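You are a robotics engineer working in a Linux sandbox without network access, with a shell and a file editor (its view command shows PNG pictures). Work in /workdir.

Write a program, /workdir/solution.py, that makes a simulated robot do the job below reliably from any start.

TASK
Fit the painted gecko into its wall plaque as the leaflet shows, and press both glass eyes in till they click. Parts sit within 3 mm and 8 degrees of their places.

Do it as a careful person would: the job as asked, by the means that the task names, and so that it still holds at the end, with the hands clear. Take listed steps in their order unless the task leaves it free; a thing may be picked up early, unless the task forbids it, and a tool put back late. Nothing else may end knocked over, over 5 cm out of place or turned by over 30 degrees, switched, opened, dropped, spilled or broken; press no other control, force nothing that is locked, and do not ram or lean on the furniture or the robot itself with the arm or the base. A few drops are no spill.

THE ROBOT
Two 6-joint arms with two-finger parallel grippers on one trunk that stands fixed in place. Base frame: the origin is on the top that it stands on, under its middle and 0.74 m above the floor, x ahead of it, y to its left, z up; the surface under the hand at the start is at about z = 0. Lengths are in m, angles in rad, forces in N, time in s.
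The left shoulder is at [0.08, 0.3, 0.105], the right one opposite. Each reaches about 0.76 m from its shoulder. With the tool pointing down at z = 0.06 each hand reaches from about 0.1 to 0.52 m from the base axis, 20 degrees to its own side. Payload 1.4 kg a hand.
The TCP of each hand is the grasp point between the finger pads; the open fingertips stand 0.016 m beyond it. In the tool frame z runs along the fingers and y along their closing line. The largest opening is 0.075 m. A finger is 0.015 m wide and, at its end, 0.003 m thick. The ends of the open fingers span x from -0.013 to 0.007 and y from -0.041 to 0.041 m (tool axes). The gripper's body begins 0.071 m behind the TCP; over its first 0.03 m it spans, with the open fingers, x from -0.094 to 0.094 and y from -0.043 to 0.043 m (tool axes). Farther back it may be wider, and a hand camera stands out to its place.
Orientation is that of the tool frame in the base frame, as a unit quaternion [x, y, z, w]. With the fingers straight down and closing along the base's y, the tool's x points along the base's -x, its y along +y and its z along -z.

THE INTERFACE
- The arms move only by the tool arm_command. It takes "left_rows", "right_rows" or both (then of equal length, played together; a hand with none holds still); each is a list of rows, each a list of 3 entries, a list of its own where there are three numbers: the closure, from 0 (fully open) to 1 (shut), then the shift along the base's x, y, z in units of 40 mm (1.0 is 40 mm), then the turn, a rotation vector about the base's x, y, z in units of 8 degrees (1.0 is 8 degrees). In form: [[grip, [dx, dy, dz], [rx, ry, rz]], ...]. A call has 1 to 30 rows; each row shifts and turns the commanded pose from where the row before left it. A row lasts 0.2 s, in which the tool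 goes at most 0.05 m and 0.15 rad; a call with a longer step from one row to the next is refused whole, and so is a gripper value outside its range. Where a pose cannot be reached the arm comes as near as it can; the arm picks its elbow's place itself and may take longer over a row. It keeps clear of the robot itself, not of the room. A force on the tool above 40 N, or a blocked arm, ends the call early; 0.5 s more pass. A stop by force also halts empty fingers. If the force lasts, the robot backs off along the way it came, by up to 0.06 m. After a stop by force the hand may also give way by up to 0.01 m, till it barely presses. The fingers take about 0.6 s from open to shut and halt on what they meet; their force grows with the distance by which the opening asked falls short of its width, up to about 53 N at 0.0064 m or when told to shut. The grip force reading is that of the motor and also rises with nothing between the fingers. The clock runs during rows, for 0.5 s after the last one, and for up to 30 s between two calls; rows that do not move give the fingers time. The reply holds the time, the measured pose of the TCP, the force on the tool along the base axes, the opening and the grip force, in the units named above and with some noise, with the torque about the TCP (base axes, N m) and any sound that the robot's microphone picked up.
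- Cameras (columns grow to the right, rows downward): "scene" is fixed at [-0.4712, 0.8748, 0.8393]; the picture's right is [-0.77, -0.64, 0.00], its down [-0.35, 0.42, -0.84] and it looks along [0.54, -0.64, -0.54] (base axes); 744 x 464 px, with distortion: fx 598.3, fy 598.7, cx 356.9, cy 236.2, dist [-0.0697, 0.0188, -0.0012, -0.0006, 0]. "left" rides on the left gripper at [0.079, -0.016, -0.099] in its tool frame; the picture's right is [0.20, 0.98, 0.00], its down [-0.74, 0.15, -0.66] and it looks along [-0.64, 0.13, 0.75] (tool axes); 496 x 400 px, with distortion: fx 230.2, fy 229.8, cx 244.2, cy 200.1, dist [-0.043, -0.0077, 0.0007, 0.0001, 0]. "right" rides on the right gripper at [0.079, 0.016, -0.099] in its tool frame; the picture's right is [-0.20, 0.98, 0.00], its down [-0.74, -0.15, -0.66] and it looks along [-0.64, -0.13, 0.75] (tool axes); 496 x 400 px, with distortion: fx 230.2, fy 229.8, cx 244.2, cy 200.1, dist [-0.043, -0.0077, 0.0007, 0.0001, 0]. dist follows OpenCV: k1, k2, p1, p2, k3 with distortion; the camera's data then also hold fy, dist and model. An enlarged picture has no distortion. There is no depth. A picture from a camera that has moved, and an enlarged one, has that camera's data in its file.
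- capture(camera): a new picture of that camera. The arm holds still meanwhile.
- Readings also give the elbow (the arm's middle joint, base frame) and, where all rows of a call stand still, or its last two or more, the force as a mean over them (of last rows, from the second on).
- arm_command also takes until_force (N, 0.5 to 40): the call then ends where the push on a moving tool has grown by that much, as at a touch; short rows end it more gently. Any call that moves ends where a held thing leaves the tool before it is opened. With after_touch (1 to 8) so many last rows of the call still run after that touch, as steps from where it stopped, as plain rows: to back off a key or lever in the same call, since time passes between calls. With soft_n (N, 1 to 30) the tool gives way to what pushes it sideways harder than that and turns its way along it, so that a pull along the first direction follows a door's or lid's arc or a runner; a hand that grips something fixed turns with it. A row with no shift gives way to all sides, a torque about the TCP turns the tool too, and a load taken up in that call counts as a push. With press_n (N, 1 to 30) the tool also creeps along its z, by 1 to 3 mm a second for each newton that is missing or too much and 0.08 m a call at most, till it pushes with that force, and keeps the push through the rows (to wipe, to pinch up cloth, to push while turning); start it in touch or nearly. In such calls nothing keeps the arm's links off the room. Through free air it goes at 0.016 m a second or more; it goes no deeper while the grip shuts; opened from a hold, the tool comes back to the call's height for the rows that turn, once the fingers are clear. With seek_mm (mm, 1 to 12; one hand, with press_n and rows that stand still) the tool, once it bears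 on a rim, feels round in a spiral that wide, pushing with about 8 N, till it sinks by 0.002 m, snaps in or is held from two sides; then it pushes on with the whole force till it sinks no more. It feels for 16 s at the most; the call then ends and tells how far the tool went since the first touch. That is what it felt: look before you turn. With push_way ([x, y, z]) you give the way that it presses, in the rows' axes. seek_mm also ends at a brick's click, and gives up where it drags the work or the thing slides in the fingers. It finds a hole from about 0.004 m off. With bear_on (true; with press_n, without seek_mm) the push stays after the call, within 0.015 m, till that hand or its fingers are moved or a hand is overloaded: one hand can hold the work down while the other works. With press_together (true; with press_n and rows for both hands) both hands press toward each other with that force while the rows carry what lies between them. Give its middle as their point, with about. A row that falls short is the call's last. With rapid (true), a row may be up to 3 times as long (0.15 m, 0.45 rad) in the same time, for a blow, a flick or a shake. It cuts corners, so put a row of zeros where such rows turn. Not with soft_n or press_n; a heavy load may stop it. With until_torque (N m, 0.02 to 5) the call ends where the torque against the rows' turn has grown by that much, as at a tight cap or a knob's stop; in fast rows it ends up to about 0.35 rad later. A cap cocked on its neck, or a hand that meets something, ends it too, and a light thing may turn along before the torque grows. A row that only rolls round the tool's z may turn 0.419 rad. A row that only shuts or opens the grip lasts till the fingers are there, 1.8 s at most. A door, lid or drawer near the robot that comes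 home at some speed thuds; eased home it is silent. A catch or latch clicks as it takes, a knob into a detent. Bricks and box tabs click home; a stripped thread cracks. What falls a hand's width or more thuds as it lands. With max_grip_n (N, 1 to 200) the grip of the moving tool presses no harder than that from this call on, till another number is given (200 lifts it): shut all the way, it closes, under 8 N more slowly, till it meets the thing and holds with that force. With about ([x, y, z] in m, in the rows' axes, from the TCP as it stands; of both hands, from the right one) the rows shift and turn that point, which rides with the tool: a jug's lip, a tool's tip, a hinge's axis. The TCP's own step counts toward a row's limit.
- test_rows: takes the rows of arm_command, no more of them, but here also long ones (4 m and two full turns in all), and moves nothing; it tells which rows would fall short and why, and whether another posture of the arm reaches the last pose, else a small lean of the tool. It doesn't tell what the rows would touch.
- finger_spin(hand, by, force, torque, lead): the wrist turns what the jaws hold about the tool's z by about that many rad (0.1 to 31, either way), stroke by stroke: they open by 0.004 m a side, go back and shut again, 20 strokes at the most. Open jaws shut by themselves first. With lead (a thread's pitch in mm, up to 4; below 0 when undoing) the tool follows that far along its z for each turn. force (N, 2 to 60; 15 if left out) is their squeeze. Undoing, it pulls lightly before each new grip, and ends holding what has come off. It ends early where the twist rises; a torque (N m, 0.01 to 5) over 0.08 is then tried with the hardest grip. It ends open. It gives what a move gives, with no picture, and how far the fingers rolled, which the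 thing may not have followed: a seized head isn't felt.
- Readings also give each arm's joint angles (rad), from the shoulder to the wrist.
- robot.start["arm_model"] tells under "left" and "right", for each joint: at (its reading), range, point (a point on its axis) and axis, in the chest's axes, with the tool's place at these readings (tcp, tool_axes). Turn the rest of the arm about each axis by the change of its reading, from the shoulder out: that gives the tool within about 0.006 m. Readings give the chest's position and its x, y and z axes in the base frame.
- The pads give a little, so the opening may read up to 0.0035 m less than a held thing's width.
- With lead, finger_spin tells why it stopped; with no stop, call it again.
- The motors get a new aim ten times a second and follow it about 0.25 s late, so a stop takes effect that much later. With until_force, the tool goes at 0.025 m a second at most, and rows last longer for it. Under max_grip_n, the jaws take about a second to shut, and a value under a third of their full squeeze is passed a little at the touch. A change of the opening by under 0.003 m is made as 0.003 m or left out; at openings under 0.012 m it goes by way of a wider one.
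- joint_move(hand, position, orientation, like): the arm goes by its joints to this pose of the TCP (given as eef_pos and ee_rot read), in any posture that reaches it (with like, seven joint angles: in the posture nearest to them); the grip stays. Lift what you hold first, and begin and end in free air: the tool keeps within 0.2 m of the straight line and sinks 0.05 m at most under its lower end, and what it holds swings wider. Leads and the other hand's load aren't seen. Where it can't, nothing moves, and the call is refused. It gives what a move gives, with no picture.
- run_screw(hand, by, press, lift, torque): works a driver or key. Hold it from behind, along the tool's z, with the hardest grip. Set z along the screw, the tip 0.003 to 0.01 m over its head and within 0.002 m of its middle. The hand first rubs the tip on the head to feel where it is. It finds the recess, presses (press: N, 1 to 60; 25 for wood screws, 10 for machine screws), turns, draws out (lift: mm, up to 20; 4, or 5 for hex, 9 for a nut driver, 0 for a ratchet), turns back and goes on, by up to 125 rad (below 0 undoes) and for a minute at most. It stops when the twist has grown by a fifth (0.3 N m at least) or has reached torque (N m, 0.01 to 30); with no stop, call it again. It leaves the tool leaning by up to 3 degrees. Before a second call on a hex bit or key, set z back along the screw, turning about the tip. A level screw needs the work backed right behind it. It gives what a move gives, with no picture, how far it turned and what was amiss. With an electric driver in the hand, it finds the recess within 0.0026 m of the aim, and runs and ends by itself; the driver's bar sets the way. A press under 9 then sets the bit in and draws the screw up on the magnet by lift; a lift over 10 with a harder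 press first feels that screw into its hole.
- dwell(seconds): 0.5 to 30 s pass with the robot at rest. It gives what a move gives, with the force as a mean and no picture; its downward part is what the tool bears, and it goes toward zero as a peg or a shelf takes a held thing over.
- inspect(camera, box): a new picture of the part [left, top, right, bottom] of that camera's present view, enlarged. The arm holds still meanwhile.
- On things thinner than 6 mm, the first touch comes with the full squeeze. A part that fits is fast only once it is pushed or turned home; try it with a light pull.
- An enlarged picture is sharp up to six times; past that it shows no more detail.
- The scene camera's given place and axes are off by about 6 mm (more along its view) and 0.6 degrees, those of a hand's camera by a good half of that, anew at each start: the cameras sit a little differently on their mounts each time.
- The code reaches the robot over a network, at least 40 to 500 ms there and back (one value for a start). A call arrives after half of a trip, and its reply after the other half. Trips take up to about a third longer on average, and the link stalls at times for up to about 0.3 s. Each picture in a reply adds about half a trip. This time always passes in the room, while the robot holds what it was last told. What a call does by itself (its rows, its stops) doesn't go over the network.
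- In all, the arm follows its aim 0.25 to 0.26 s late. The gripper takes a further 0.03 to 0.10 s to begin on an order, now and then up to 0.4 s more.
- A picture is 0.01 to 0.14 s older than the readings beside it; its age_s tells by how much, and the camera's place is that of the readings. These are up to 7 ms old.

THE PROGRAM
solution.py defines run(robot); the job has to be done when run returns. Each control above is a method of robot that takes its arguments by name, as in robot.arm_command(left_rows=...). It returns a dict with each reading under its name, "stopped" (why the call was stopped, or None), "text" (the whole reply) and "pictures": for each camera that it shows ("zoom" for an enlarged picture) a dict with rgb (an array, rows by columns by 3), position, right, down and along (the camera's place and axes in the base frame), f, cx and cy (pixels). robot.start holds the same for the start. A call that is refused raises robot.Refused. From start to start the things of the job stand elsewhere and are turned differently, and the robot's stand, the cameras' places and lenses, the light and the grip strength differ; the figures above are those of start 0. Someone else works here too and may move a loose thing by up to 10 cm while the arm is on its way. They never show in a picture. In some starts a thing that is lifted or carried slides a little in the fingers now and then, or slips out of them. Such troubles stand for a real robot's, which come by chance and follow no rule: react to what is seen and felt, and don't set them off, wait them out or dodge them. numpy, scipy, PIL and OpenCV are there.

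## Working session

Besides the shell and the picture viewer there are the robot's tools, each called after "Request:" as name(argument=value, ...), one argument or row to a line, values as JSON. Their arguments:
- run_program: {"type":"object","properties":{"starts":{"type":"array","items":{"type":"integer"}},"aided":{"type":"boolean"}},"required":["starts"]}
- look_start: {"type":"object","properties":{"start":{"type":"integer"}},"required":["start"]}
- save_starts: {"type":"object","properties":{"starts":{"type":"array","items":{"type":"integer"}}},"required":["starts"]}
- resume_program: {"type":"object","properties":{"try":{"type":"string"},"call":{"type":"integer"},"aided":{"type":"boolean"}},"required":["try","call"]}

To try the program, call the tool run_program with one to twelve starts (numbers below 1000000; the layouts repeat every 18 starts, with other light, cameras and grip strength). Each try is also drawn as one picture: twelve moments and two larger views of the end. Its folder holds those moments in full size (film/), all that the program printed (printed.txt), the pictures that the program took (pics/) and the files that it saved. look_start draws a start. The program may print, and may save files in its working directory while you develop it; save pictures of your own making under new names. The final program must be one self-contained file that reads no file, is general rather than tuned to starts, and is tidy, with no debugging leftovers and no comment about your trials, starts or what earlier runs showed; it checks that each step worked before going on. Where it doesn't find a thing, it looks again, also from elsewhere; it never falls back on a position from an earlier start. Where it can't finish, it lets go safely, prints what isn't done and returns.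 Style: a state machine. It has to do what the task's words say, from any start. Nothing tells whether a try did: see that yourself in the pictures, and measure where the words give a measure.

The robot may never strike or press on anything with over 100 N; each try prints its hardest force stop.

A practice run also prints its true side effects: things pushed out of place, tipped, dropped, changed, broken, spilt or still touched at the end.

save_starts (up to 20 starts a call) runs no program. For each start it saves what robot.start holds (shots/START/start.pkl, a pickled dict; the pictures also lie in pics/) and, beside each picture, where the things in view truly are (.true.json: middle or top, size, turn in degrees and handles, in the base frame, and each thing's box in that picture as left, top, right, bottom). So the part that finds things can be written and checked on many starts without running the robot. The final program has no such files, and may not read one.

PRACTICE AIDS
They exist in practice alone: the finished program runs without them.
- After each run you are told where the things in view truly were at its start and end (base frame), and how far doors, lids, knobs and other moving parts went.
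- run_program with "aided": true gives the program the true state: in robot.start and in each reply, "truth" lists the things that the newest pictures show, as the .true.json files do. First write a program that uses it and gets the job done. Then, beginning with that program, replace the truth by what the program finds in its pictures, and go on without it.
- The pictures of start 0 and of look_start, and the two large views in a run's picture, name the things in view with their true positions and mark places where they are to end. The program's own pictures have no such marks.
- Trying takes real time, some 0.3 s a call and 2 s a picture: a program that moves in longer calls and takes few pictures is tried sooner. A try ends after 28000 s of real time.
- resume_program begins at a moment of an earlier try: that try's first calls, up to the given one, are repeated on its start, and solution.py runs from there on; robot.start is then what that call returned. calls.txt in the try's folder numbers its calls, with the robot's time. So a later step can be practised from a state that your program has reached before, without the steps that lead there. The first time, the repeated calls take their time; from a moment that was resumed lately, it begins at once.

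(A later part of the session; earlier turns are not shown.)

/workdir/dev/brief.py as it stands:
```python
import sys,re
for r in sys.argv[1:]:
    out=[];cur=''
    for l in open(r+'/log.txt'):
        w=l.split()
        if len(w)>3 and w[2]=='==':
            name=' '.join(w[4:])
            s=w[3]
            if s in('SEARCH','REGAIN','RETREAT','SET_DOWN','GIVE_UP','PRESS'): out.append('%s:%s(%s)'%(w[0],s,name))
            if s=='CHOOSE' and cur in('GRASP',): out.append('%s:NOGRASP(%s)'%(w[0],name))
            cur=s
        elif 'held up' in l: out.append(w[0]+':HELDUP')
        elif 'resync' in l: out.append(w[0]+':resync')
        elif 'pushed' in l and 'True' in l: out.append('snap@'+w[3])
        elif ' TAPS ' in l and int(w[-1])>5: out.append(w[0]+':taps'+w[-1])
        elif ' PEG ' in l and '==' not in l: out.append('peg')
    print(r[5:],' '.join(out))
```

Request:
run_program(
  starts=[363,368,720,721,722,724,728,733,737,730,725,736],
  aided=true,
)

```text
start 363: the program ran to its end; ended at 709 s after 510 calls; force stops 0; side effects: none; picture: runs/027_start363/film.png
truly, at the start (base frame, m): gecko plaque middle [0.375, -0.057, 0.008], turned -89.0 degrees; gecko body middle [0.493, 0.282, 0.018], turned 176.0 degrees; gecko head middle [0.516, -0.452, 0.008], turned 65.0 degrees; thick tail piece middle [0.235, -0.404, 0.018], turned -122.0 degrees; curled tail piece middle [0.244, 0.293, 0.018], turned 4.0 degrees; right front leg middle [0.198, -0.313, 0.008], turned -59.0 degrees; left front leg middle [0.385, 0.204, 0.018], turned -105.0 degrees; right hind leg middle [0.253, 0.388, 0.008], turned -51.0 degrees; left hind leg middle [0.353, -0.306, 0.018], turned -60.0 degrees; glass eye middle [0.46, 0.225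, 0.021], turned -90.0 degrees; glass eye middle [0.304, 0.184, 0.016], turned 64.0 degrees; left gecko board middle [0.36, 0.245, 0.009], turned -90.0 degrees; right gecko board middle [0.36, -0.345, 0.005], turned -90.0 degrees; gecko leaflet middle [0.633, -0.039, 0.133], turned -90.0 degrees
truly, at the end (base frame, m): gecko plaque middle [0.375, -0.057, 0.008], turned -89.0 degrees; gecko body middle [0.373, -0.026, 0.018], turned -90.0 degrees; gecko head middle [0.381, 0.055, 0.018], turned -89.0 degrees; thick tail piece middle [0.38, -0.123, 0.018], turned -89.0 degrees; curled tail piece middle [0.339, -0.155, 0.018], turned -89.0 degrees; right front leg middle [0.421, 0.012, 0.018], turned -89.0 degrees; left front leg middle [0.333, 0.03, 0.018], turned -89.0 degrees; right hind leg middle [0.425, -0.067, 0.018], turned -90.0 degrees; left hind leg middle [0.335, -0.076, 0.018], turned -90.0 degrees; glass eye middle [0.393, 0.055, 0.029], turned 72.0 degrees; glass eye middle [0.372, 0.055, 0.029], turned 166.0 degrees; right gecko board middle [0.36, -0.345, 0.005], turned -90.0 degrees; left gecko board middle [0.36, 0.245, 0.009], turned -90.0 degrees
449 t625 HEARD [heard: snap]
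495 t691 HEARD [heard: snap]
The gecko is in its plaque and both eyes are pressed home.
510 t709 end: calls 510 pics 149 real 854 cpu 51 MB 394 attempts [2 2 1 2 1 1 1 1 2 3]

start 368: the program ran to its end; ended at 673 s after 545 calls; force stops 0; side effects: none; picture: runs/027_start368/film.png
truly, at the start (base frame, m): gecko plaque middle [0.351, 0.058, 0.008], turned -90.0 degrees; gecko body middle [0.466, 0.415, 0.018], turned -16.0 degrees; gecko head middle [0.44, -0.151, 0.018], turned -44.0 degrees; thick tail piece middle [0.211, -0.153, 0.015], turned 64.0 degrees; curled tail piece middle [0.241, 0.488, 0.008], turned -22.0 degrees; right front leg middle [0.445, -0.328, 0.018], turned -52.0 degrees; left front leg middle [0.385, 0.304, 0.018], turned -105.0 degrees; right hind leg middle [0.19, 0.234, 0.008], turned 11.0 degrees; left hind leg middle [0.353, -0.206, 0.018], turned -60.0 degrees; glass eye middle [0.46, 0.325, 0.021], turned -90.0 degrees; glass eye middle [0.348, 0.133, 0.016], turned 4.0 degrees; left gecko board middle [0.36, 0.345, 0.009], turned -90.0 degrees; right gecko board middle [0.36, -0.245, 0.005], turned -90.0 degrees; gecko leaflet middle [0.61, 0.043, 0.133], turned -91.0 degrees
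truly, at the end (base frame, m): gecko plaque middle [0.351, 0.058, 0.008], turned -90.0 degrees; gecko body middle [0.35, 0.088, 0.018], turned -90.0 degrees; gecko head middle [0.358, 0.169, 0.018], turned -90.0 degrees; thick tail piece middle [0.355, -0.008, 0.018], turned -90.0 degrees; curled tail piece middle [0.315, -0.04, 0.018], turned -90.0 degrees; right front leg middle [0.397, 0.125, 0.018], turned -90.0 degrees; left front leg middle [0.309, 0.145, 0.018], turned -90.0 degrees; right hind leg middle [0.399, 0.046, 0.018], turned -91.0 degrees; left hind leg middle [0.31, 0.038, 0.018], turned -90.0 degrees; glass eye middle [0.37, 0.169, 0.029], turned -84.0 degrees; glass eye middle [0.349, 0.169, 0.029], turned 156.0 degrees; left gecko board middle [0.36, 0.345, 0.009], turned -90.0 degrees
478 t598 HEARD [heard: snap]
524 t654 HEARD [heard: snap]
The gecko is in its plaque and both eyes are pressed home.
545 t673 end: calls 545 pics 178 real 851 cpu 57 MB 378 attempts [1 1 2 1 1 2 1 1 2 3]

start 720: the program ran to its end; ended at 774 s after 528 calls; force stops 0; side effects: none; picture: runs/027_start720/film.png
truly, at the start (base frame, m): gecko plaque middle [0.325, -0.056, 0.008], turned -91.0 degrees; gecko body middle [0.383, 0.351, 0.018], turned -159.0 degrees; gecko head middle [0.175, -0.214, 0.008], turned -130.0 degrees; thick tail piece middle [0.251, -0.444, 0.018], turned -141.0 degrees; curled tail piece middle [0.24, 0.282, 0.018], turned 66.0 degrees; right front leg middle [0.42, -0.377, 0.018], turned -9.0 degrees; left front leg middle [0.335, 0.204, 0.018], turned -105.0 degrees; right hind leg middle [0.458, 0.26, 0.014], turned -96.0 degrees; left hind leg middle [0.299, -0.304, 0.018], turned -60.0 degrees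; glass eye middle [0.41, 0.225, 0.021], turned -90.0 degrees; glass eye middle [0.279, 0.397, 0.006], turned -8.0 degrees; left gecko board middle [0.31, 0.245, 0.009], turned -90.0 degrees; right gecko board middle [0.306, -0.343, 0.005], turned -90.0 degrees; gecko leaflet middle [0.565, -0.034, 0.133], turned -91.0 degrees
truly, at the end (base frame, m): gecko plaque middle [0.326, -0.056, 0.008], turned -91.0 degrees; gecko body middle [0.324, -0.025, 0.018], turned -92.0 degrees; gecko head middle [0.334, 0.056, 0.018], turned -91.0 degrees; thick tail piece middle [0.329, -0.121, 0.018], turned -89.0 degrees; curled tail piece middle [0.288, -0.152, 0.018], turned -91.0 degrees; right front leg middle [0.372, 0.011, 0.018], turned -91.0 degrees; left front leg middle [0.285, 0.032, 0.018], turned -91.0 degrees; right hind leg middle [0.374, -0.067, 0.018], turned -91.0 degrees; left hind leg middle [0.284, -0.075, 0.018], turned -91.0 degrees; glass eye middle [0.346, 0.056, 0.029], turned -134.0 degrees; right gecko board middle [0.306, -0.343, 0.005], turned -90.0 degrees; left gecko board middle [0.31, 0.245, 0.009], turned -90.0 degrees
413 t601 REGAIN eye 0.0114
465 t684 HEARD [heard: snap]
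513 t755 HEARD [heard: snap]
The gecko is in its plaque and both eyes are pressed home.
528 t773 end: calls 528 pics 157 real 1007 cpu 48 MB 378 attempts [2 1 1 1 1 1 1 1 2 4]

start 721: the program ran to its end; ended at 598 s after 513 calls; force stops 1, the hardest at 40 N; side effects: none; picture: runs/027_start721/film.png
truly, at the start (base frame, m): gecko plaque middle [0.32, 0.0, 0.008], turned -90.0 degrees; gecko body middle [0.305, 0.388, 0.018], turned 85.0 degrees; gecko head middle [0.175, -0.194, 0.016], turned -43.0 degrees; thick tail piece middle [0.174, -0.418, 0.008], turned -8.0 degrees; curled tail piece middle [0.162, 0.198, 0.014], turned 155.0 degrees; right front leg middle [0.358, -0.377, 0.018], turned -157.0 degrees; left front leg middle [0.335, 0.254, 0.018], turned -105.0 degrees; right hind leg middle [0.2, 0.305, 0.018], turned -136.0 degrees; left hind leg middle [0.303, -0.256, 0.018], turned -60.0 degrees; glass eye middle [0.41, 0.275, 0.021], turned -90.0 degrees; left gecko board middle [0.31, 0.295, 0.009], turned -90.0 degrees; right gecko board middle [0.31, -0.295, 0.005], turned -90.0 degrees; gecko leaflet middle [0.572, -0.023, 0.133], turned -91.0 degrees
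truly, at the end (base frame, m): gecko plaque middle [0.32, 0.0, 0.008], turned -90.0 degrees; gecko body middle [0.318, 0.03, 0.018], turned -90.0 degrees; gecko head middle [0.327, 0.111, 0.018], turned -91.0 degrees; thick tail piece middle [0.323, -0.066, 0.018], turned -90.0 degrees; curled tail piece middle [0.283, -0.097, 0.018], turned -90.0 degrees; right front leg middle [0.366, 0.068, 0.018], turned -90.0 degrees; left front leg middle [0.279, 0.087, 0.018], turned -90.0 degrees; right hind leg middle [0.369, -0.01, 0.018], turned -90.0 degrees; left hind leg middle [0.279, -0.019, 0.018], turned -90.0 degrees; glass eye middle [0.318, 0.111, 0.029], turned 72.0 degrees; glass eye middle [0.339, 0.11, 0.029], turned -160.0 degrees; left gecko board middle [0.312, 0.305, 0.009], turned -97.0 degrees; right gecko board middle [0.31, -0.295, 0.005], turned -90.0 degrees
429 t498 HEARD [heard: snap]
498 t584 HEARD [heard: snap]
The gecko is in its plaque and both eyes are pressed home.
513 t598 end: calls 513 pics 147 real 781 cpu 49 MB 376 attempts [1 1 2 1 1 1 1 3 2 2]

start 722: the program ran to its end; ended at 658 s after 457 calls; force stops 0; side effects: none; picture: runs/027_start722/film.png
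truly, at the start (base frame, m): gecko plaque middle [0.379, -0.045, 0.008], turned -92.0 degrees; gecko body middle [0.266, 0.23, 0.018], turned -143.0 degrees; gecko head middle [0.45, -0.364, 0.018], turned 112.0 degrees; thick tail piece middle [0.333, -0.434, 0.018], turned 106.0 degrees; curled tail piece middle [0.285, 0.375, 0.008], turned 158.0 degrees; right front leg middle [0.532, -0.343, 0.008], turned -159.0 degrees; left front leg middle [0.385, 0.204, 0.018], turned -105.0 degrees; right hind leg middle [0.528, 0.298, 0.008], turned 32.0 degrees; left hind leg middle [0.353, -0.306, 0.018], turned -60.0 degrees; glass eye middle [0.46, 0.225, 0.021], turned -90.0 degrees; glass eye middle [0.515, 0.455, 0.006], turned -99.0 degrees; left gecko board middle [0.36, 0.245, 0.009], turned -90.0 degrees; right gecko board middle [0.36, -0.345, 0.005], turned -90.0 degrees; gecko leaflet middle [0.623, -0.022, 0.133], turned -92.0 degrees
truly, at the end (base frame, m): gecko plaque middle [0.379, -0.045, 0.008], turned -92.0 degrees; gecko body middle [0.379, -0.013, 0.018], turned -93.0 degrees; gecko head middle [0.39, 0.067, 0.018], turned -92.0 degrees; thick tail piece middle [0.381, -0.11, 0.018], turned -92.0 degrees; curled tail piece middle [0.339, -0.141, 0.018], turned -92.0 degrees; right front leg middle [0.428, 0.021, 0.018], turned -91.0 degrees; left front leg middle [0.341, 0.043, 0.018], turned -92.0 degrees; right hind leg middle [0.428, -0.057, 0.018], turned -92.0 degrees; left hind leg middle [0.338, -0.062, 0.018], turned -92.0 degrees; glass eye middle [0.402, 0.066, 0.029], turned 52.0 degrees; glass eye middle [0.381, 0.067, 0.029], turned 177.0 degrees; right gecko board middle [0.36, -0.345, 0.005], turned -90.0 degrees
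398 t573 HEARD [heard: snap]
442 t639 HEARD [heard: snap]
The gecko is in its plaque and both eyes are pressed home.
457 t658 end: calls 457 pics 142 real 805 cpu 50 MB 368 attempts [1 2 1 2 1 1 1 1 2 3]

start 724: the program ran to its end; ended at 785 s after 502 calls; force stops 0; side effects: none; picture: runs/027_start724/film.png
truly, at the start (base frame, m): gecko plaque middle [0.37, 0.0, 0.008], turned -90.0 degrees; gecko body middle [0.356, 0.396, 0.018], turned 98.0 degrees; gecko head middle [0.189, -0.352, 0.008], turned -135.0 degrees; thick tail piece middle [0.449, -0.202, 0.018], turned -3.0 degrees; curled tail piece middle [0.304, 0.263, 0.018], turned 101.0 degrees; right front leg middle [0.352, -0.369, 0.018], turned -164.0 degrees; left front leg middle [0.385, 0.254, 0.018], turned -105.0 degrees; right hind leg middle [0.274, 0.394, 0.018], turned -91.0 degrees; left hind leg middle [0.353, -0.256, 0.018], turned -60.0 degrees; glass eye middle [0.46, 0.275, 0.021], turned -90.0 degrees; glass eye middle [0.442, 0.17, 0.006], turned -31.0 degrees; left gecko board middle [0.36, 0.295, 0.009], turned -90.0 degrees; right gecko board middle [0.36, -0.295, 0.005], turned -90.0 degrees; gecko leaflet middle [0.614, 0.014, 0.133], turned -93.0 degrees
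truly, at the end (base frame, m): gecko plaque middle [0.37, 0.0, 0.008], turned -90.0 degrees; gecko body middle [0.368, 0.031, 0.018], turned -90.0 degrees; gecko head middle [0.377, 0.111, 0.018], turned -90.0 degrees; thick tail piece middle [0.374, -0.065, 0.018], turned -89.0 degrees; curled tail piece middle [0.333, -0.098, 0.018], turned -90.0 degrees; right front leg middle [0.416, 0.068, 0.018], turned -90.0 degrees; left front leg middle [0.329, 0.087, 0.018], turned -90.0 degrees; right hind leg middle [0.419, -0.01, 0.018], turned -90.0 degrees; left hind leg middle [0.329, -0.02, 0.018], turned -90.0 degrees; right gecko board middle [0.36, -0.295, 0.005], turned -90.0 degrees; left gecko board middle [0.36, 0.295, 0.009], turned -90.0 degrees
435 t683 HEARD [heard: snap]
487 t764 HEARD [heard: snap]
The gecko is in its plaque and both eyes are pressed home.
502 t784 end: calls 502 pics 144 real 909 cpu 48 MB 367 attempts [1 2 2 1 1 1 1 1 3 2]

start 728: the program ran to its end; ended at 637 s after 524 calls; force stops 1, the hardest at 40 N; side effects: none; picture: runs/027_start728/film.png
truly, at the start (base frame, m): gecko plaque middle [0.351, 0.058, 0.008], turned -90.0 degrees; gecko body middle [0.466, 0.415, 0.018], turned -16.0 degrees; gecko head middle [0.44, -0.151, 0.018], turned -44.0 degrees; curled tail piece middle [0.241, 0.488, 0.008], turned -22.0 degrees; right front leg middle [0.445, -0.328, 0.018], turned -52.0 degrees; left front leg middle [0.385, 0.304, 0.018], turned -105.0 degrees; right hind leg middle [0.19, 0.234, 0.008], turned 11.0 degrees; left hind leg middle [0.353, -0.206, 0.018], turned -60.0 degrees; glass eye middle [0.46, 0.325, 0.021], turned -90.0 degrees; glass eye middle [0.348, 0.133, 0.016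], turned 4.0 degrees; left gecko board middle [0.36, 0.345, 0.009], turned -90.0 degrees; right gecko board middle [0.36, -0.245, 0.005], turned -90.0 degrees; gecko leaflet middle [0.61, 0.043, 0.133], turned -91.0 degrees
truly, at the end (base frame, m): gecko plaque middle [0.351, 0.058, 0.008], turned -90.0 degrees; gecko body middle [0.35, 0.088, 0.018], turned -91.0 degrees; gecko head middle [0.358, 0.169, 0.018], turned -89.0 degrees; thick tail piece middle [0.354, -0.008, 0.018], turned -90.0 degrees; curled tail piece middle [0.314, -0.04, 0.018], turned -91.0 degrees; right front leg middle [0.398, 0.125, 0.018], turned -90.0 degrees; left front leg middle [0.31, 0.145, 0.018], turned -90.0 degrees; right hind leg middle [0.4, 0.047, 0.018], turned -90.0 degrees; left hind leg middle [0.31, 0.038, 0.018], turned -90.0 degrees; glass eye middle [0.37, 0.169, 0.029], turned 68.0 degrees; glass eye middle [0.349, 0.169, 0.029], turned 156.0 degrees; left gecko board middle [0.359, 0.342, 0.009], turned -87.0 degrees
461 t560 HEARD [heard: snap]
509 t622 HEARD [heard: snap]
The gecko is in its plaque and both eyes are pressed home.
524 t637 end: calls 524 pics 159 real 794 cpu 51 MB 364 attempts [1 1 2 1 1 2 1 1 2 3]

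start 733: the program ran to its end; ended at 802 s after 611 calls; force stops 0; side effects: none; picture: runs/027_start733/film.png
truly, at the start (base frame, m): gecko plaque middle [0.379, 0.053, 0.008], turned -90.0 degrees; gecko body middle [0.326, 0.499, 0.008], turned -178.0 degrees; gecko head middle [0.238, -0.201, 0.018], turned 6.0 degrees; thick tail piece middle [0.339, -0.318, 0.018], turned -33.0 degrees; curled tail piece middle [0.202, 0.149, 0.008], turned -136.0 degrees; right front leg middle [0.219, -0.121, 0.008], turned -117.0 degrees; left front leg middle [0.379, 0.301, 0.018], turned -107.0 degrees; right hind leg middle [0.381, 0.387, 0.018], turned -173.0 degrees; left hind leg middle [0.353, -0.206, 0.018], turned -60.0 degrees; glass eye middle [0.455, 0.319, 0.021], turned -92.0 degrees; glass eye middle [0.616, 0.409, 0.006], turned 177.0 degrees; right gecko board middle [0.36, -0.245, 0.005], turned -90.0 degrees; left gecko board middle [0.356, 0.343, 0.009], turned -92.0 degrees; gecko leaflet middle [0.621, 0.031, 0.133], turned -92.0 degrees
truly, at the end (base frame, m): gecko plaque middle [0.379, 0.053, 0.008], turned -90.0 degrees; gecko body middle [0.377, 0.084, 0.018], turned -91.0 degrees; gecko head middle [0.386, 0.164, 0.018], turned -90.0 degrees; thick tail piece middle [0.382, -0.012, 0.018], turned -90.0 degrees; curled tail piece middle [0.342, -0.045, 0.018], turned -89.0 degrees; right front leg middle [0.425, 0.121, 0.018], turned -90.0 degrees; left front leg middle [0.337, 0.14, 0.018], turned -90.0 degrees; right hind leg middle [0.427, 0.043, 0.018], turned -90.0 degrees; left hind leg middle [0.338, 0.034, 0.018], turned -90.0 degrees; glass eye middle [0.397, 0.164, 0.029], turned -113.0 degrees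; glass eye middle [0.376, 0.164, 0.029], turned -176.0 degrees; left gecko board middle [0.356, 0.343, 0.009], turned -92.0 degrees
208 t296 REGAIN thick tail 0.0000
276 t376 TAPS thick tail right 7
456 t591 TAPS right hind leg left 6
539 t710 HEARD [heard: snap]
596 t786 HEARD [heard: snap]
The gecko is in its plaque and both eyes are pressed home.
611 t802 end: calls 611 pics 193 real 973 cpu 67 MB 377 attempts [1 2 3 1 2 1 1 1 2 3]

start 737: the program ran to its end; ended at 640 s after 541 calls; force stops 0; side effects: none; picture: runs/027_start737/film.png
truly, at the start (base frame, m): gecko plaque middle [0.32, 0.05, 0.008], turned -90.0 degrees; gecko body middle [0.5, 0.336, 0.008], turned 131.0 degrees; gecko head middle [0.476, -0.316, 0.008], turned 46.0 degrees; thick tail piece middle [0.132, 0.009, 0.008], turned 106.0 degrees; curled tail piece middle [0.151, 0.215, 0.008], turned -72.0 degrees; right front leg middle [0.395, -0.353, 0.017], turned -79.0 degrees; left front leg middle [0.335, 0.304, 0.018], turned -105.0 degrees; right hind leg middle [0.351, 0.42, 0.018], turned 48.0 degrees; left hind leg middle [0.303, -0.206, 0.018], turned -60.0 degrees; glass eye middle [0.41, 0.325, 0.021], turned -90.0 degrees; left gecko board middle [0.31, 0.345, 0.009], turned -90.0 degrees; right gecko board middle [0.31, -0.245, 0.005], turned -90.0 degrees; gecko leaflet middle [0.566, 0.044, 0.133], turned -89.0 degrees
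truly, at the end (base frame, m): gecko plaque middle [0.32, 0.05, 0.008], turned -90.0 degrees; gecko body middle [0.319, 0.08, 0.018], turned -90.0 degrees; gecko head middle [0.327, 0.161, 0.018], turned -90.0 degrees; thick tail piece middle [0.324, -0.015, 0.018], turned -90.0 degrees; curled tail piece middle [0.283, -0.048, 0.018], turned -90.0 degrees; right front leg middle [0.366, 0.117, 0.018], turned -90.0 degrees; left front leg middle [0.279, 0.137, 0.018], turned -90.0 degrees; right hind leg middle [0.369, 0.039, 0.018], turned -91.0 degrees; left hind leg middle [0.279, 0.031, 0.018], turned -90.0 degrees; glass eye middle [0.339, 0.16, 0.029], turned -115.0 degrees; glass eye middle [0.318, 0.161, 0.029], turned 179.0 degrees; left gecko board middle [0.31, 0.345, 0.009], turned -90.0 degrees; right gecko board middle [0.31, -0.245, 0.005], turned -90.0 degrees
469 t561 HEARD [heard: snap]
520 t622 HEARD [heard: snap]
The gecko is in its plaque and both eyes are pressed home.
541 t640 end: calls 541 pics 180 real 832 cpu 62 MB 361 attempts [2 2 1 1 1 2 1 1 2 2]

start 730: the program ran to its end; ended at 570 s after 499 calls; force stops 0; side effects: none; picture: runs/027_start730/film.png
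truly, at the start (base frame, m): gecko plaque middle [0.378, 0.103, 0.008], turned -87.0 degrees; gecko body middle [0.326, 0.518, 0.015], turned 129.0 degrees; gecko head middle [0.489, -0.258, 0.018], turned -154.0 degrees; thick tail piece middle [0.231, -0.243, 0.018], turned -124.0 degrees; curled tail piece middle [0.305, 0.339, 0.018], turned -76.0 degrees; right front leg middle [0.222, -0.116, 0.016], turned -116.0 degrees; left front leg middle [0.385, 0.354, 0.018], turned -105.0 degrees; right hind leg middle [0.191, 0.226, 0.008], turned 78.0 degrees; left hind leg middle [0.353, -0.156, 0.018], turned -60.0 degrees; glass eye middle [0.46, 0.375, 0.021], turned -90.0 degrees; glass eye middle [0.133, 0.212, 0.006], turned -139.0 degrees; left gecko board middle [0.36, 0.395, 0.009], turned -90.0 degrees; right gecko board middle [0.36, -0.195, 0.005], turned -90.0 degrees; gecko leaflet middle [0.627, 0.128, 0.133], turned -89.0 degrees
truly, at the end (base frame, m): gecko plaque middle [0.378, 0.103, 0.008], turned -87.0 degrees; gecko body middle [0.375, 0.132, 0.018], turned -86.0 degrees; gecko head middle [0.378, 0.214, 0.018], turned -87.0 degrees; thick tail piece middle [0.386, 0.037, 0.018], turned -87.0 degrees; curled tail piece middle [0.347, 0.004, 0.018], turned -87.0 degrees; right front leg middle [0.42, 0.173, 0.018], turned -86.0 degrees; left front leg middle [0.332, 0.187, 0.018], turned -87.0 degrees; right hind leg middle [0.427, 0.094, 0.018], turned -87.0 degrees; left hind leg middle [0.339, 0.081, 0.018], turned -86.0 degrees; glass eye middle [0.389, 0.214, 0.029], turned 179.0 degrees; glass eye middle [0.368, 0.213, 0.029], turned 156.0 degrees; left gecko board middle [0.36, 0.395, 0.009], turned -90.0 degrees
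415 t472 HEARD [heard: snap]
484 t556 HEARD [heard: snap]
The gecko is in its plaque and both eyes are pressed home.
499 t570 end: calls 499 pics 158 real 757 cpu 54 MB 369 attempts [1 2 1 1 1 1 1 2 3 3]

start 725: the program ran to its end; ended at 630 s after 488 calls; force stops 0; side effects: none; picture: runs/027_start725/film.png
truly, at the start (base frame, m): gecko plaque middle [0.302, 0.012, 0.008], turned -94.0 degrees; gecko body middle [0.384, 0.425, 0.015], turned -82.0 degrees; gecko head middle [0.408, -0.271, 0.018], turned -111.0 degrees; thick tail piece middle [0.233, -0.407, 0.017], turned 92.0 degrees; curled tail piece middle [0.158, 0.222, 0.014], turned -75.0 degrees; right front leg middle [0.307, -0.4, 0.018], turned 106.0 degrees; left front leg middle [0.335, 0.254, 0.018], turned -105.0 degrees; right hind leg middle [0.173, 0.386, 0.015], turned 56.0 degrees; left hind leg middle [0.303, -0.256, 0.018], turned -60.0 degrees; glass eye middle [0.41, 0.275, 0.021], turned -90.0 degrees; glass eye middle [0.441, -0.024, 0.006], turned 109.0 degrees; left gecko board middle [0.31, 0.295, 0.009], turned -90.0 degrees; right gecko board middle [0.31, -0.295, 0.005], turned -90.0 degrees; gecko leaflet middle [0.567, 0.035, 0.133], turned -91.0 degrees
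truly, at the end (base frame, m): gecko plaque middle [0.302, 0.012, 0.008], turned -94.0 degrees; gecko body middle [0.302, 0.042, 0.018], turned -94.0 degrees; gecko head middle [0.316, 0.122, 0.018], turned -94.0 degrees; thick tail piece middle [0.301, -0.054, 0.018], turned -93.0 degrees; curled tail piece middle [0.258, -0.083, 0.018], turned -94.0 degrees; right front leg middle [0.352, 0.076, 0.018], turned -93.0 degrees; left front leg middle [0.266, 0.101, 0.018], turned -94.0 degrees; right hind leg middle [0.35, -0.001, 0.018], turned -94.0 degrees; left hind leg middle [0.26, -0.005, 0.018], turned -94.0 degrees; glass eye middle [0.328, 0.121, 0.029], turned -113.0 degrees; glass eye middle [0.307, 0.122, 0.029], turned -150.0 degrees; left gecko board middle [0.31, 0.295, 0.009], turned -90.0 degrees; right gecko board middle [0.31, -0.295, 0.005], turned -90.0 degrees
402 t524 HEARD [heard: snap]
473 t615 HEARD [heard: snap]
The gecko is in its plaque and both eyes are pressed home.
488 t630 end: calls 488 pics 148 real 833 cpu 44 MB 363 attempts [1 1 1 1 1 1 1 1 2 3]

start 736: the program ran to its end; ended at 681 s after 540 calls; force stops 0; side effects: none; picture: runs/027_start736/film.png
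truly, at the start (base frame, m): gecko plaque middle [0.327, -0.005, 0.008], turned -88.0 degrees; gecko body middle [0.46, 0.364, 0.014], turned 65.0 degrees; gecko head middle [0.149, -0.129, 0.008], turned 41.0 degrees; thick tail piece middle [0.173, -0.312, 0.015], turned 102.0 degrees; curled tail piece middle [0.186, 0.145, 0.008], turned -1.0 degrees; right front leg middle [0.416, -0.227, 0.018], turned 108.0 degrees; left front leg middle [0.335, 0.254, 0.018], turned -105.0 degrees; right hind leg middle [0.286, 0.385, 0.018], turned -20.0 degrees; left hind leg middle [0.303, -0.256, 0.018], turned -60.0 degrees; glass eye middle [0.41, 0.275, 0.021], turned -90.0 degrees; glass eye middle [0.281, 0.231, 0.016], turned 26.0 degrees; left gecko board middle [0.31, 0.295, 0.009], turned -90.0 degrees; right gecko board middle [0.31, -0.295, 0.005], turned -90.0 degrees; gecko leaflet middle [0.569, 0.027, 0.133], turned -92.0 degrees
truly, at the end (base frame, m): gecko plaque middle [0.327, -0.005, 0.008], turned -88.0 degrees; gecko body middle [0.325, 0.025, 0.018], turned -89.0 degrees; gecko head middle [0.33, 0.107, 0.018], turned -89.0 degrees; thick tail piece middle [0.333, -0.071, 0.018], turned -87.0 degrees; curled tail piece middle [0.293, -0.104, 0.018], turned -88.0 degrees; right front leg middle [0.371, 0.063, 0.018], turned -88.0 degrees; left front leg middle [0.283, 0.08, 0.018], turned -88.0 degrees; right hind leg middle [0.377, -0.014, 0.018], turned -88.0 degrees; left hind leg middle [0.287, -0.027, 0.018], turned -88.0 degrees; glass eye middle [0.32, 0.107, 0.029], turned 72.0 degrees; glass eye middle [0.341, 0.107, 0.029], turned 175.0 degrees; right gecko board middle [0.31, -0.295, 0.005], turned -90.0 degrees; left gecko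 board middle [0.31, 0.295, 0.009], turned -90.0 degrees
173 t213 REGAIN thick tail 0.0000
457 t575 HEARD [heard: snap]
525 t666 HEARD [heard: snap]
The gecko is in its plaque and both eyes are pressed home.
540 t681 end: calls 540 pics 162 real 863 cpu 53 MB 371 attempts [1 1 3 1 1 2 1 1 2 3]
```

```bash
cd /workdir; ls; wc -l src/*.py; tail -5 /tmp/mon.txt; python3 dev/brief.py runs/027_start721 runs/027_start728 | cut -c1-220 | head -120
```

```text
bak
dev
pics
runs
shots
solution.py
src
start0
v
   171 src/a_geom.py
   132 src/b_shapes.py
   190 src/c_view.py
   192 src/d_parts.py
   148 src/e_table.py
   156 src/f_eyes.py
   424 src/g_hand.py
   101 src/h_room.py
   225 src/i_plan.py
   332 src/j_world.py
   491 src/k_job.py
  2562 total
00:46:53 346 1 0.09
00:46:59 347 1 0.08
00:47:04 347 1 0.08
00:47:09 347 1 0.07
00:47:14 347 1 0.07
027_start721 150:SET_DOWN(thick tail) 332:HELDUP 334:NOGRASP(right hind leg) 347:SET_DOWN(right hind leg) peg 418:PRESS(eye) snap@17 434:resync peg peg peg 487:PRESS(eye) snap@17
027_start728 113:SET_DOWN(eye) 205:SET_DOWN(thick tail) 214:SEARCH(thick tail) 315:HELDUP 319:SET_DOWN(right front leg) 378:resync peg 451:PRESS(eye) snap@13 peg 498:PRESS(eye) snap@17
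```

```bash
cd /workdir; ls runs/027_start721 runs/027_start728; grep -n -i -E "stop|heldup|held up|force" runs/027_start721/log.txt | head -30; echo; grep -n -i -E "stop|heldup|held up|force" runs/027_start728/log.txt | head -30; cat runs/027_start721/printed.txt | tail -20
```

```text
runs/027_start721:
calls.txt
dbg
film
film.png
log.pkl
log.txt
pics
printed.txt
solution.py
state

runs/027_start728:
calls.txt
dbg
film
film.png
log.pkl
log.txt
pics
printed.txt
solution.py
state
177:148 t166 onward right stop(0.20,-0.44) c2.5 lean0 w23 gap0 gc0.0
410:313 t354 plan right hind leg left stop(0.26,0.30) c3.8 lean12 w14 gap7 gc0.2
415:318 t363 plan right hind leg left stop(0.26,0.32) c3.8 lean24 w14 gap7 gc0.6
419:321 t366 plan right hind leg left stop(0.26,0.32) c3.8 lean24 w14 gap7 gc0.6
423:324 t368 plan right hind leg left stop(0.26,0.32) c3.8 lean24 w14 gap7 gc0.6
429:332 t377 held up left stopped in row 1 (left hand): the force on the tool passed its limit at 40 N (the readings are from after the stop); the commanded pose is now the measured one time_s: 376.6 | left_eef_pos: [0.1968, 0.3052, 0.0348] | left_ee_rot: [-0.576, 0.793, -0.122, -0.158] | left_force: [-0.4, -0.8, 0.5] | left_mean force: [0.38
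433:334 t379 plan right hind leg left stop(0.26,0.28) c4.0 lean12 w14 gap7 gc0.2
437:337 t381 plan right hind leg left stop(0.26,0.28) c4.2 lean12 w14 gap7 gc0.2
447:345 t391 onward left stop(0.26,0.28) c2.9 lean0 w14 gap0 gc0.0

90:92 t101 plan eye left stop(0.22,0.06) c11.8 lean-0 w12 gap7 gc0.0
94:97 t112 plan eye left stop(0.22,0.06) c12.5 lean-36 w12 gap7 gc0.7
97:100 t116 plan eye left stop(0.22,0.06) c12.3 lean-36 w12 gap7 gc0.7
107:111 t129 onward left stop(0.22,0.06) c11.6 lean0 w12 gap0 gc0.0
209:191 t218 plan thick tail right stop(0.18,0.02) c12.7 lean0 w16 gap7 gc0.0
213:196 t229 plan thick tail right stop(0.18,0.02) c12.6 lean0 w16 gap7 gc0.0
222:203 t237 onward right stop(0.18,0.02) c12.2 lean0 w16 gap0 gc0.0
367:301 t350 plan right front leg right stop(0.22,-0.08) c3.1 lean0 w13 gap7 gc0.0
372:306 t359 plan right front leg right stop(0.22,-0.08) c3.0 lean0 w13 gap7 gc0.0
378:315 t370 held up right stopped in row 1 (right hand): the force on the tool passed its limit at 40 N (the readings are from after the stop); the commanded pose is now the measured one time_s: 369.8 | left_eef_pos: [0.1495, 0.6237, 0.1585] | left_ee_rot: [-0.588, 0.79, 0.114, 0.128] | left_force: [0.0, 0.2, 0.2] | left_mean force: [0.14, -0.
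383:317 t371 onward right stop(0.22,-0.08) c2.8 lean0 w13 gap0 gc0.0
429 t498 HEARD [heard: snap]
498 t584 HEARD [heard: snap]
The gecko is in its plaque and both eyes are pressed home.
513 t598 end: calls 513 pics 147 real 781 cpu 49 MB 376 attempts [1 1 2 1 1 1 1 3 2 2]
```

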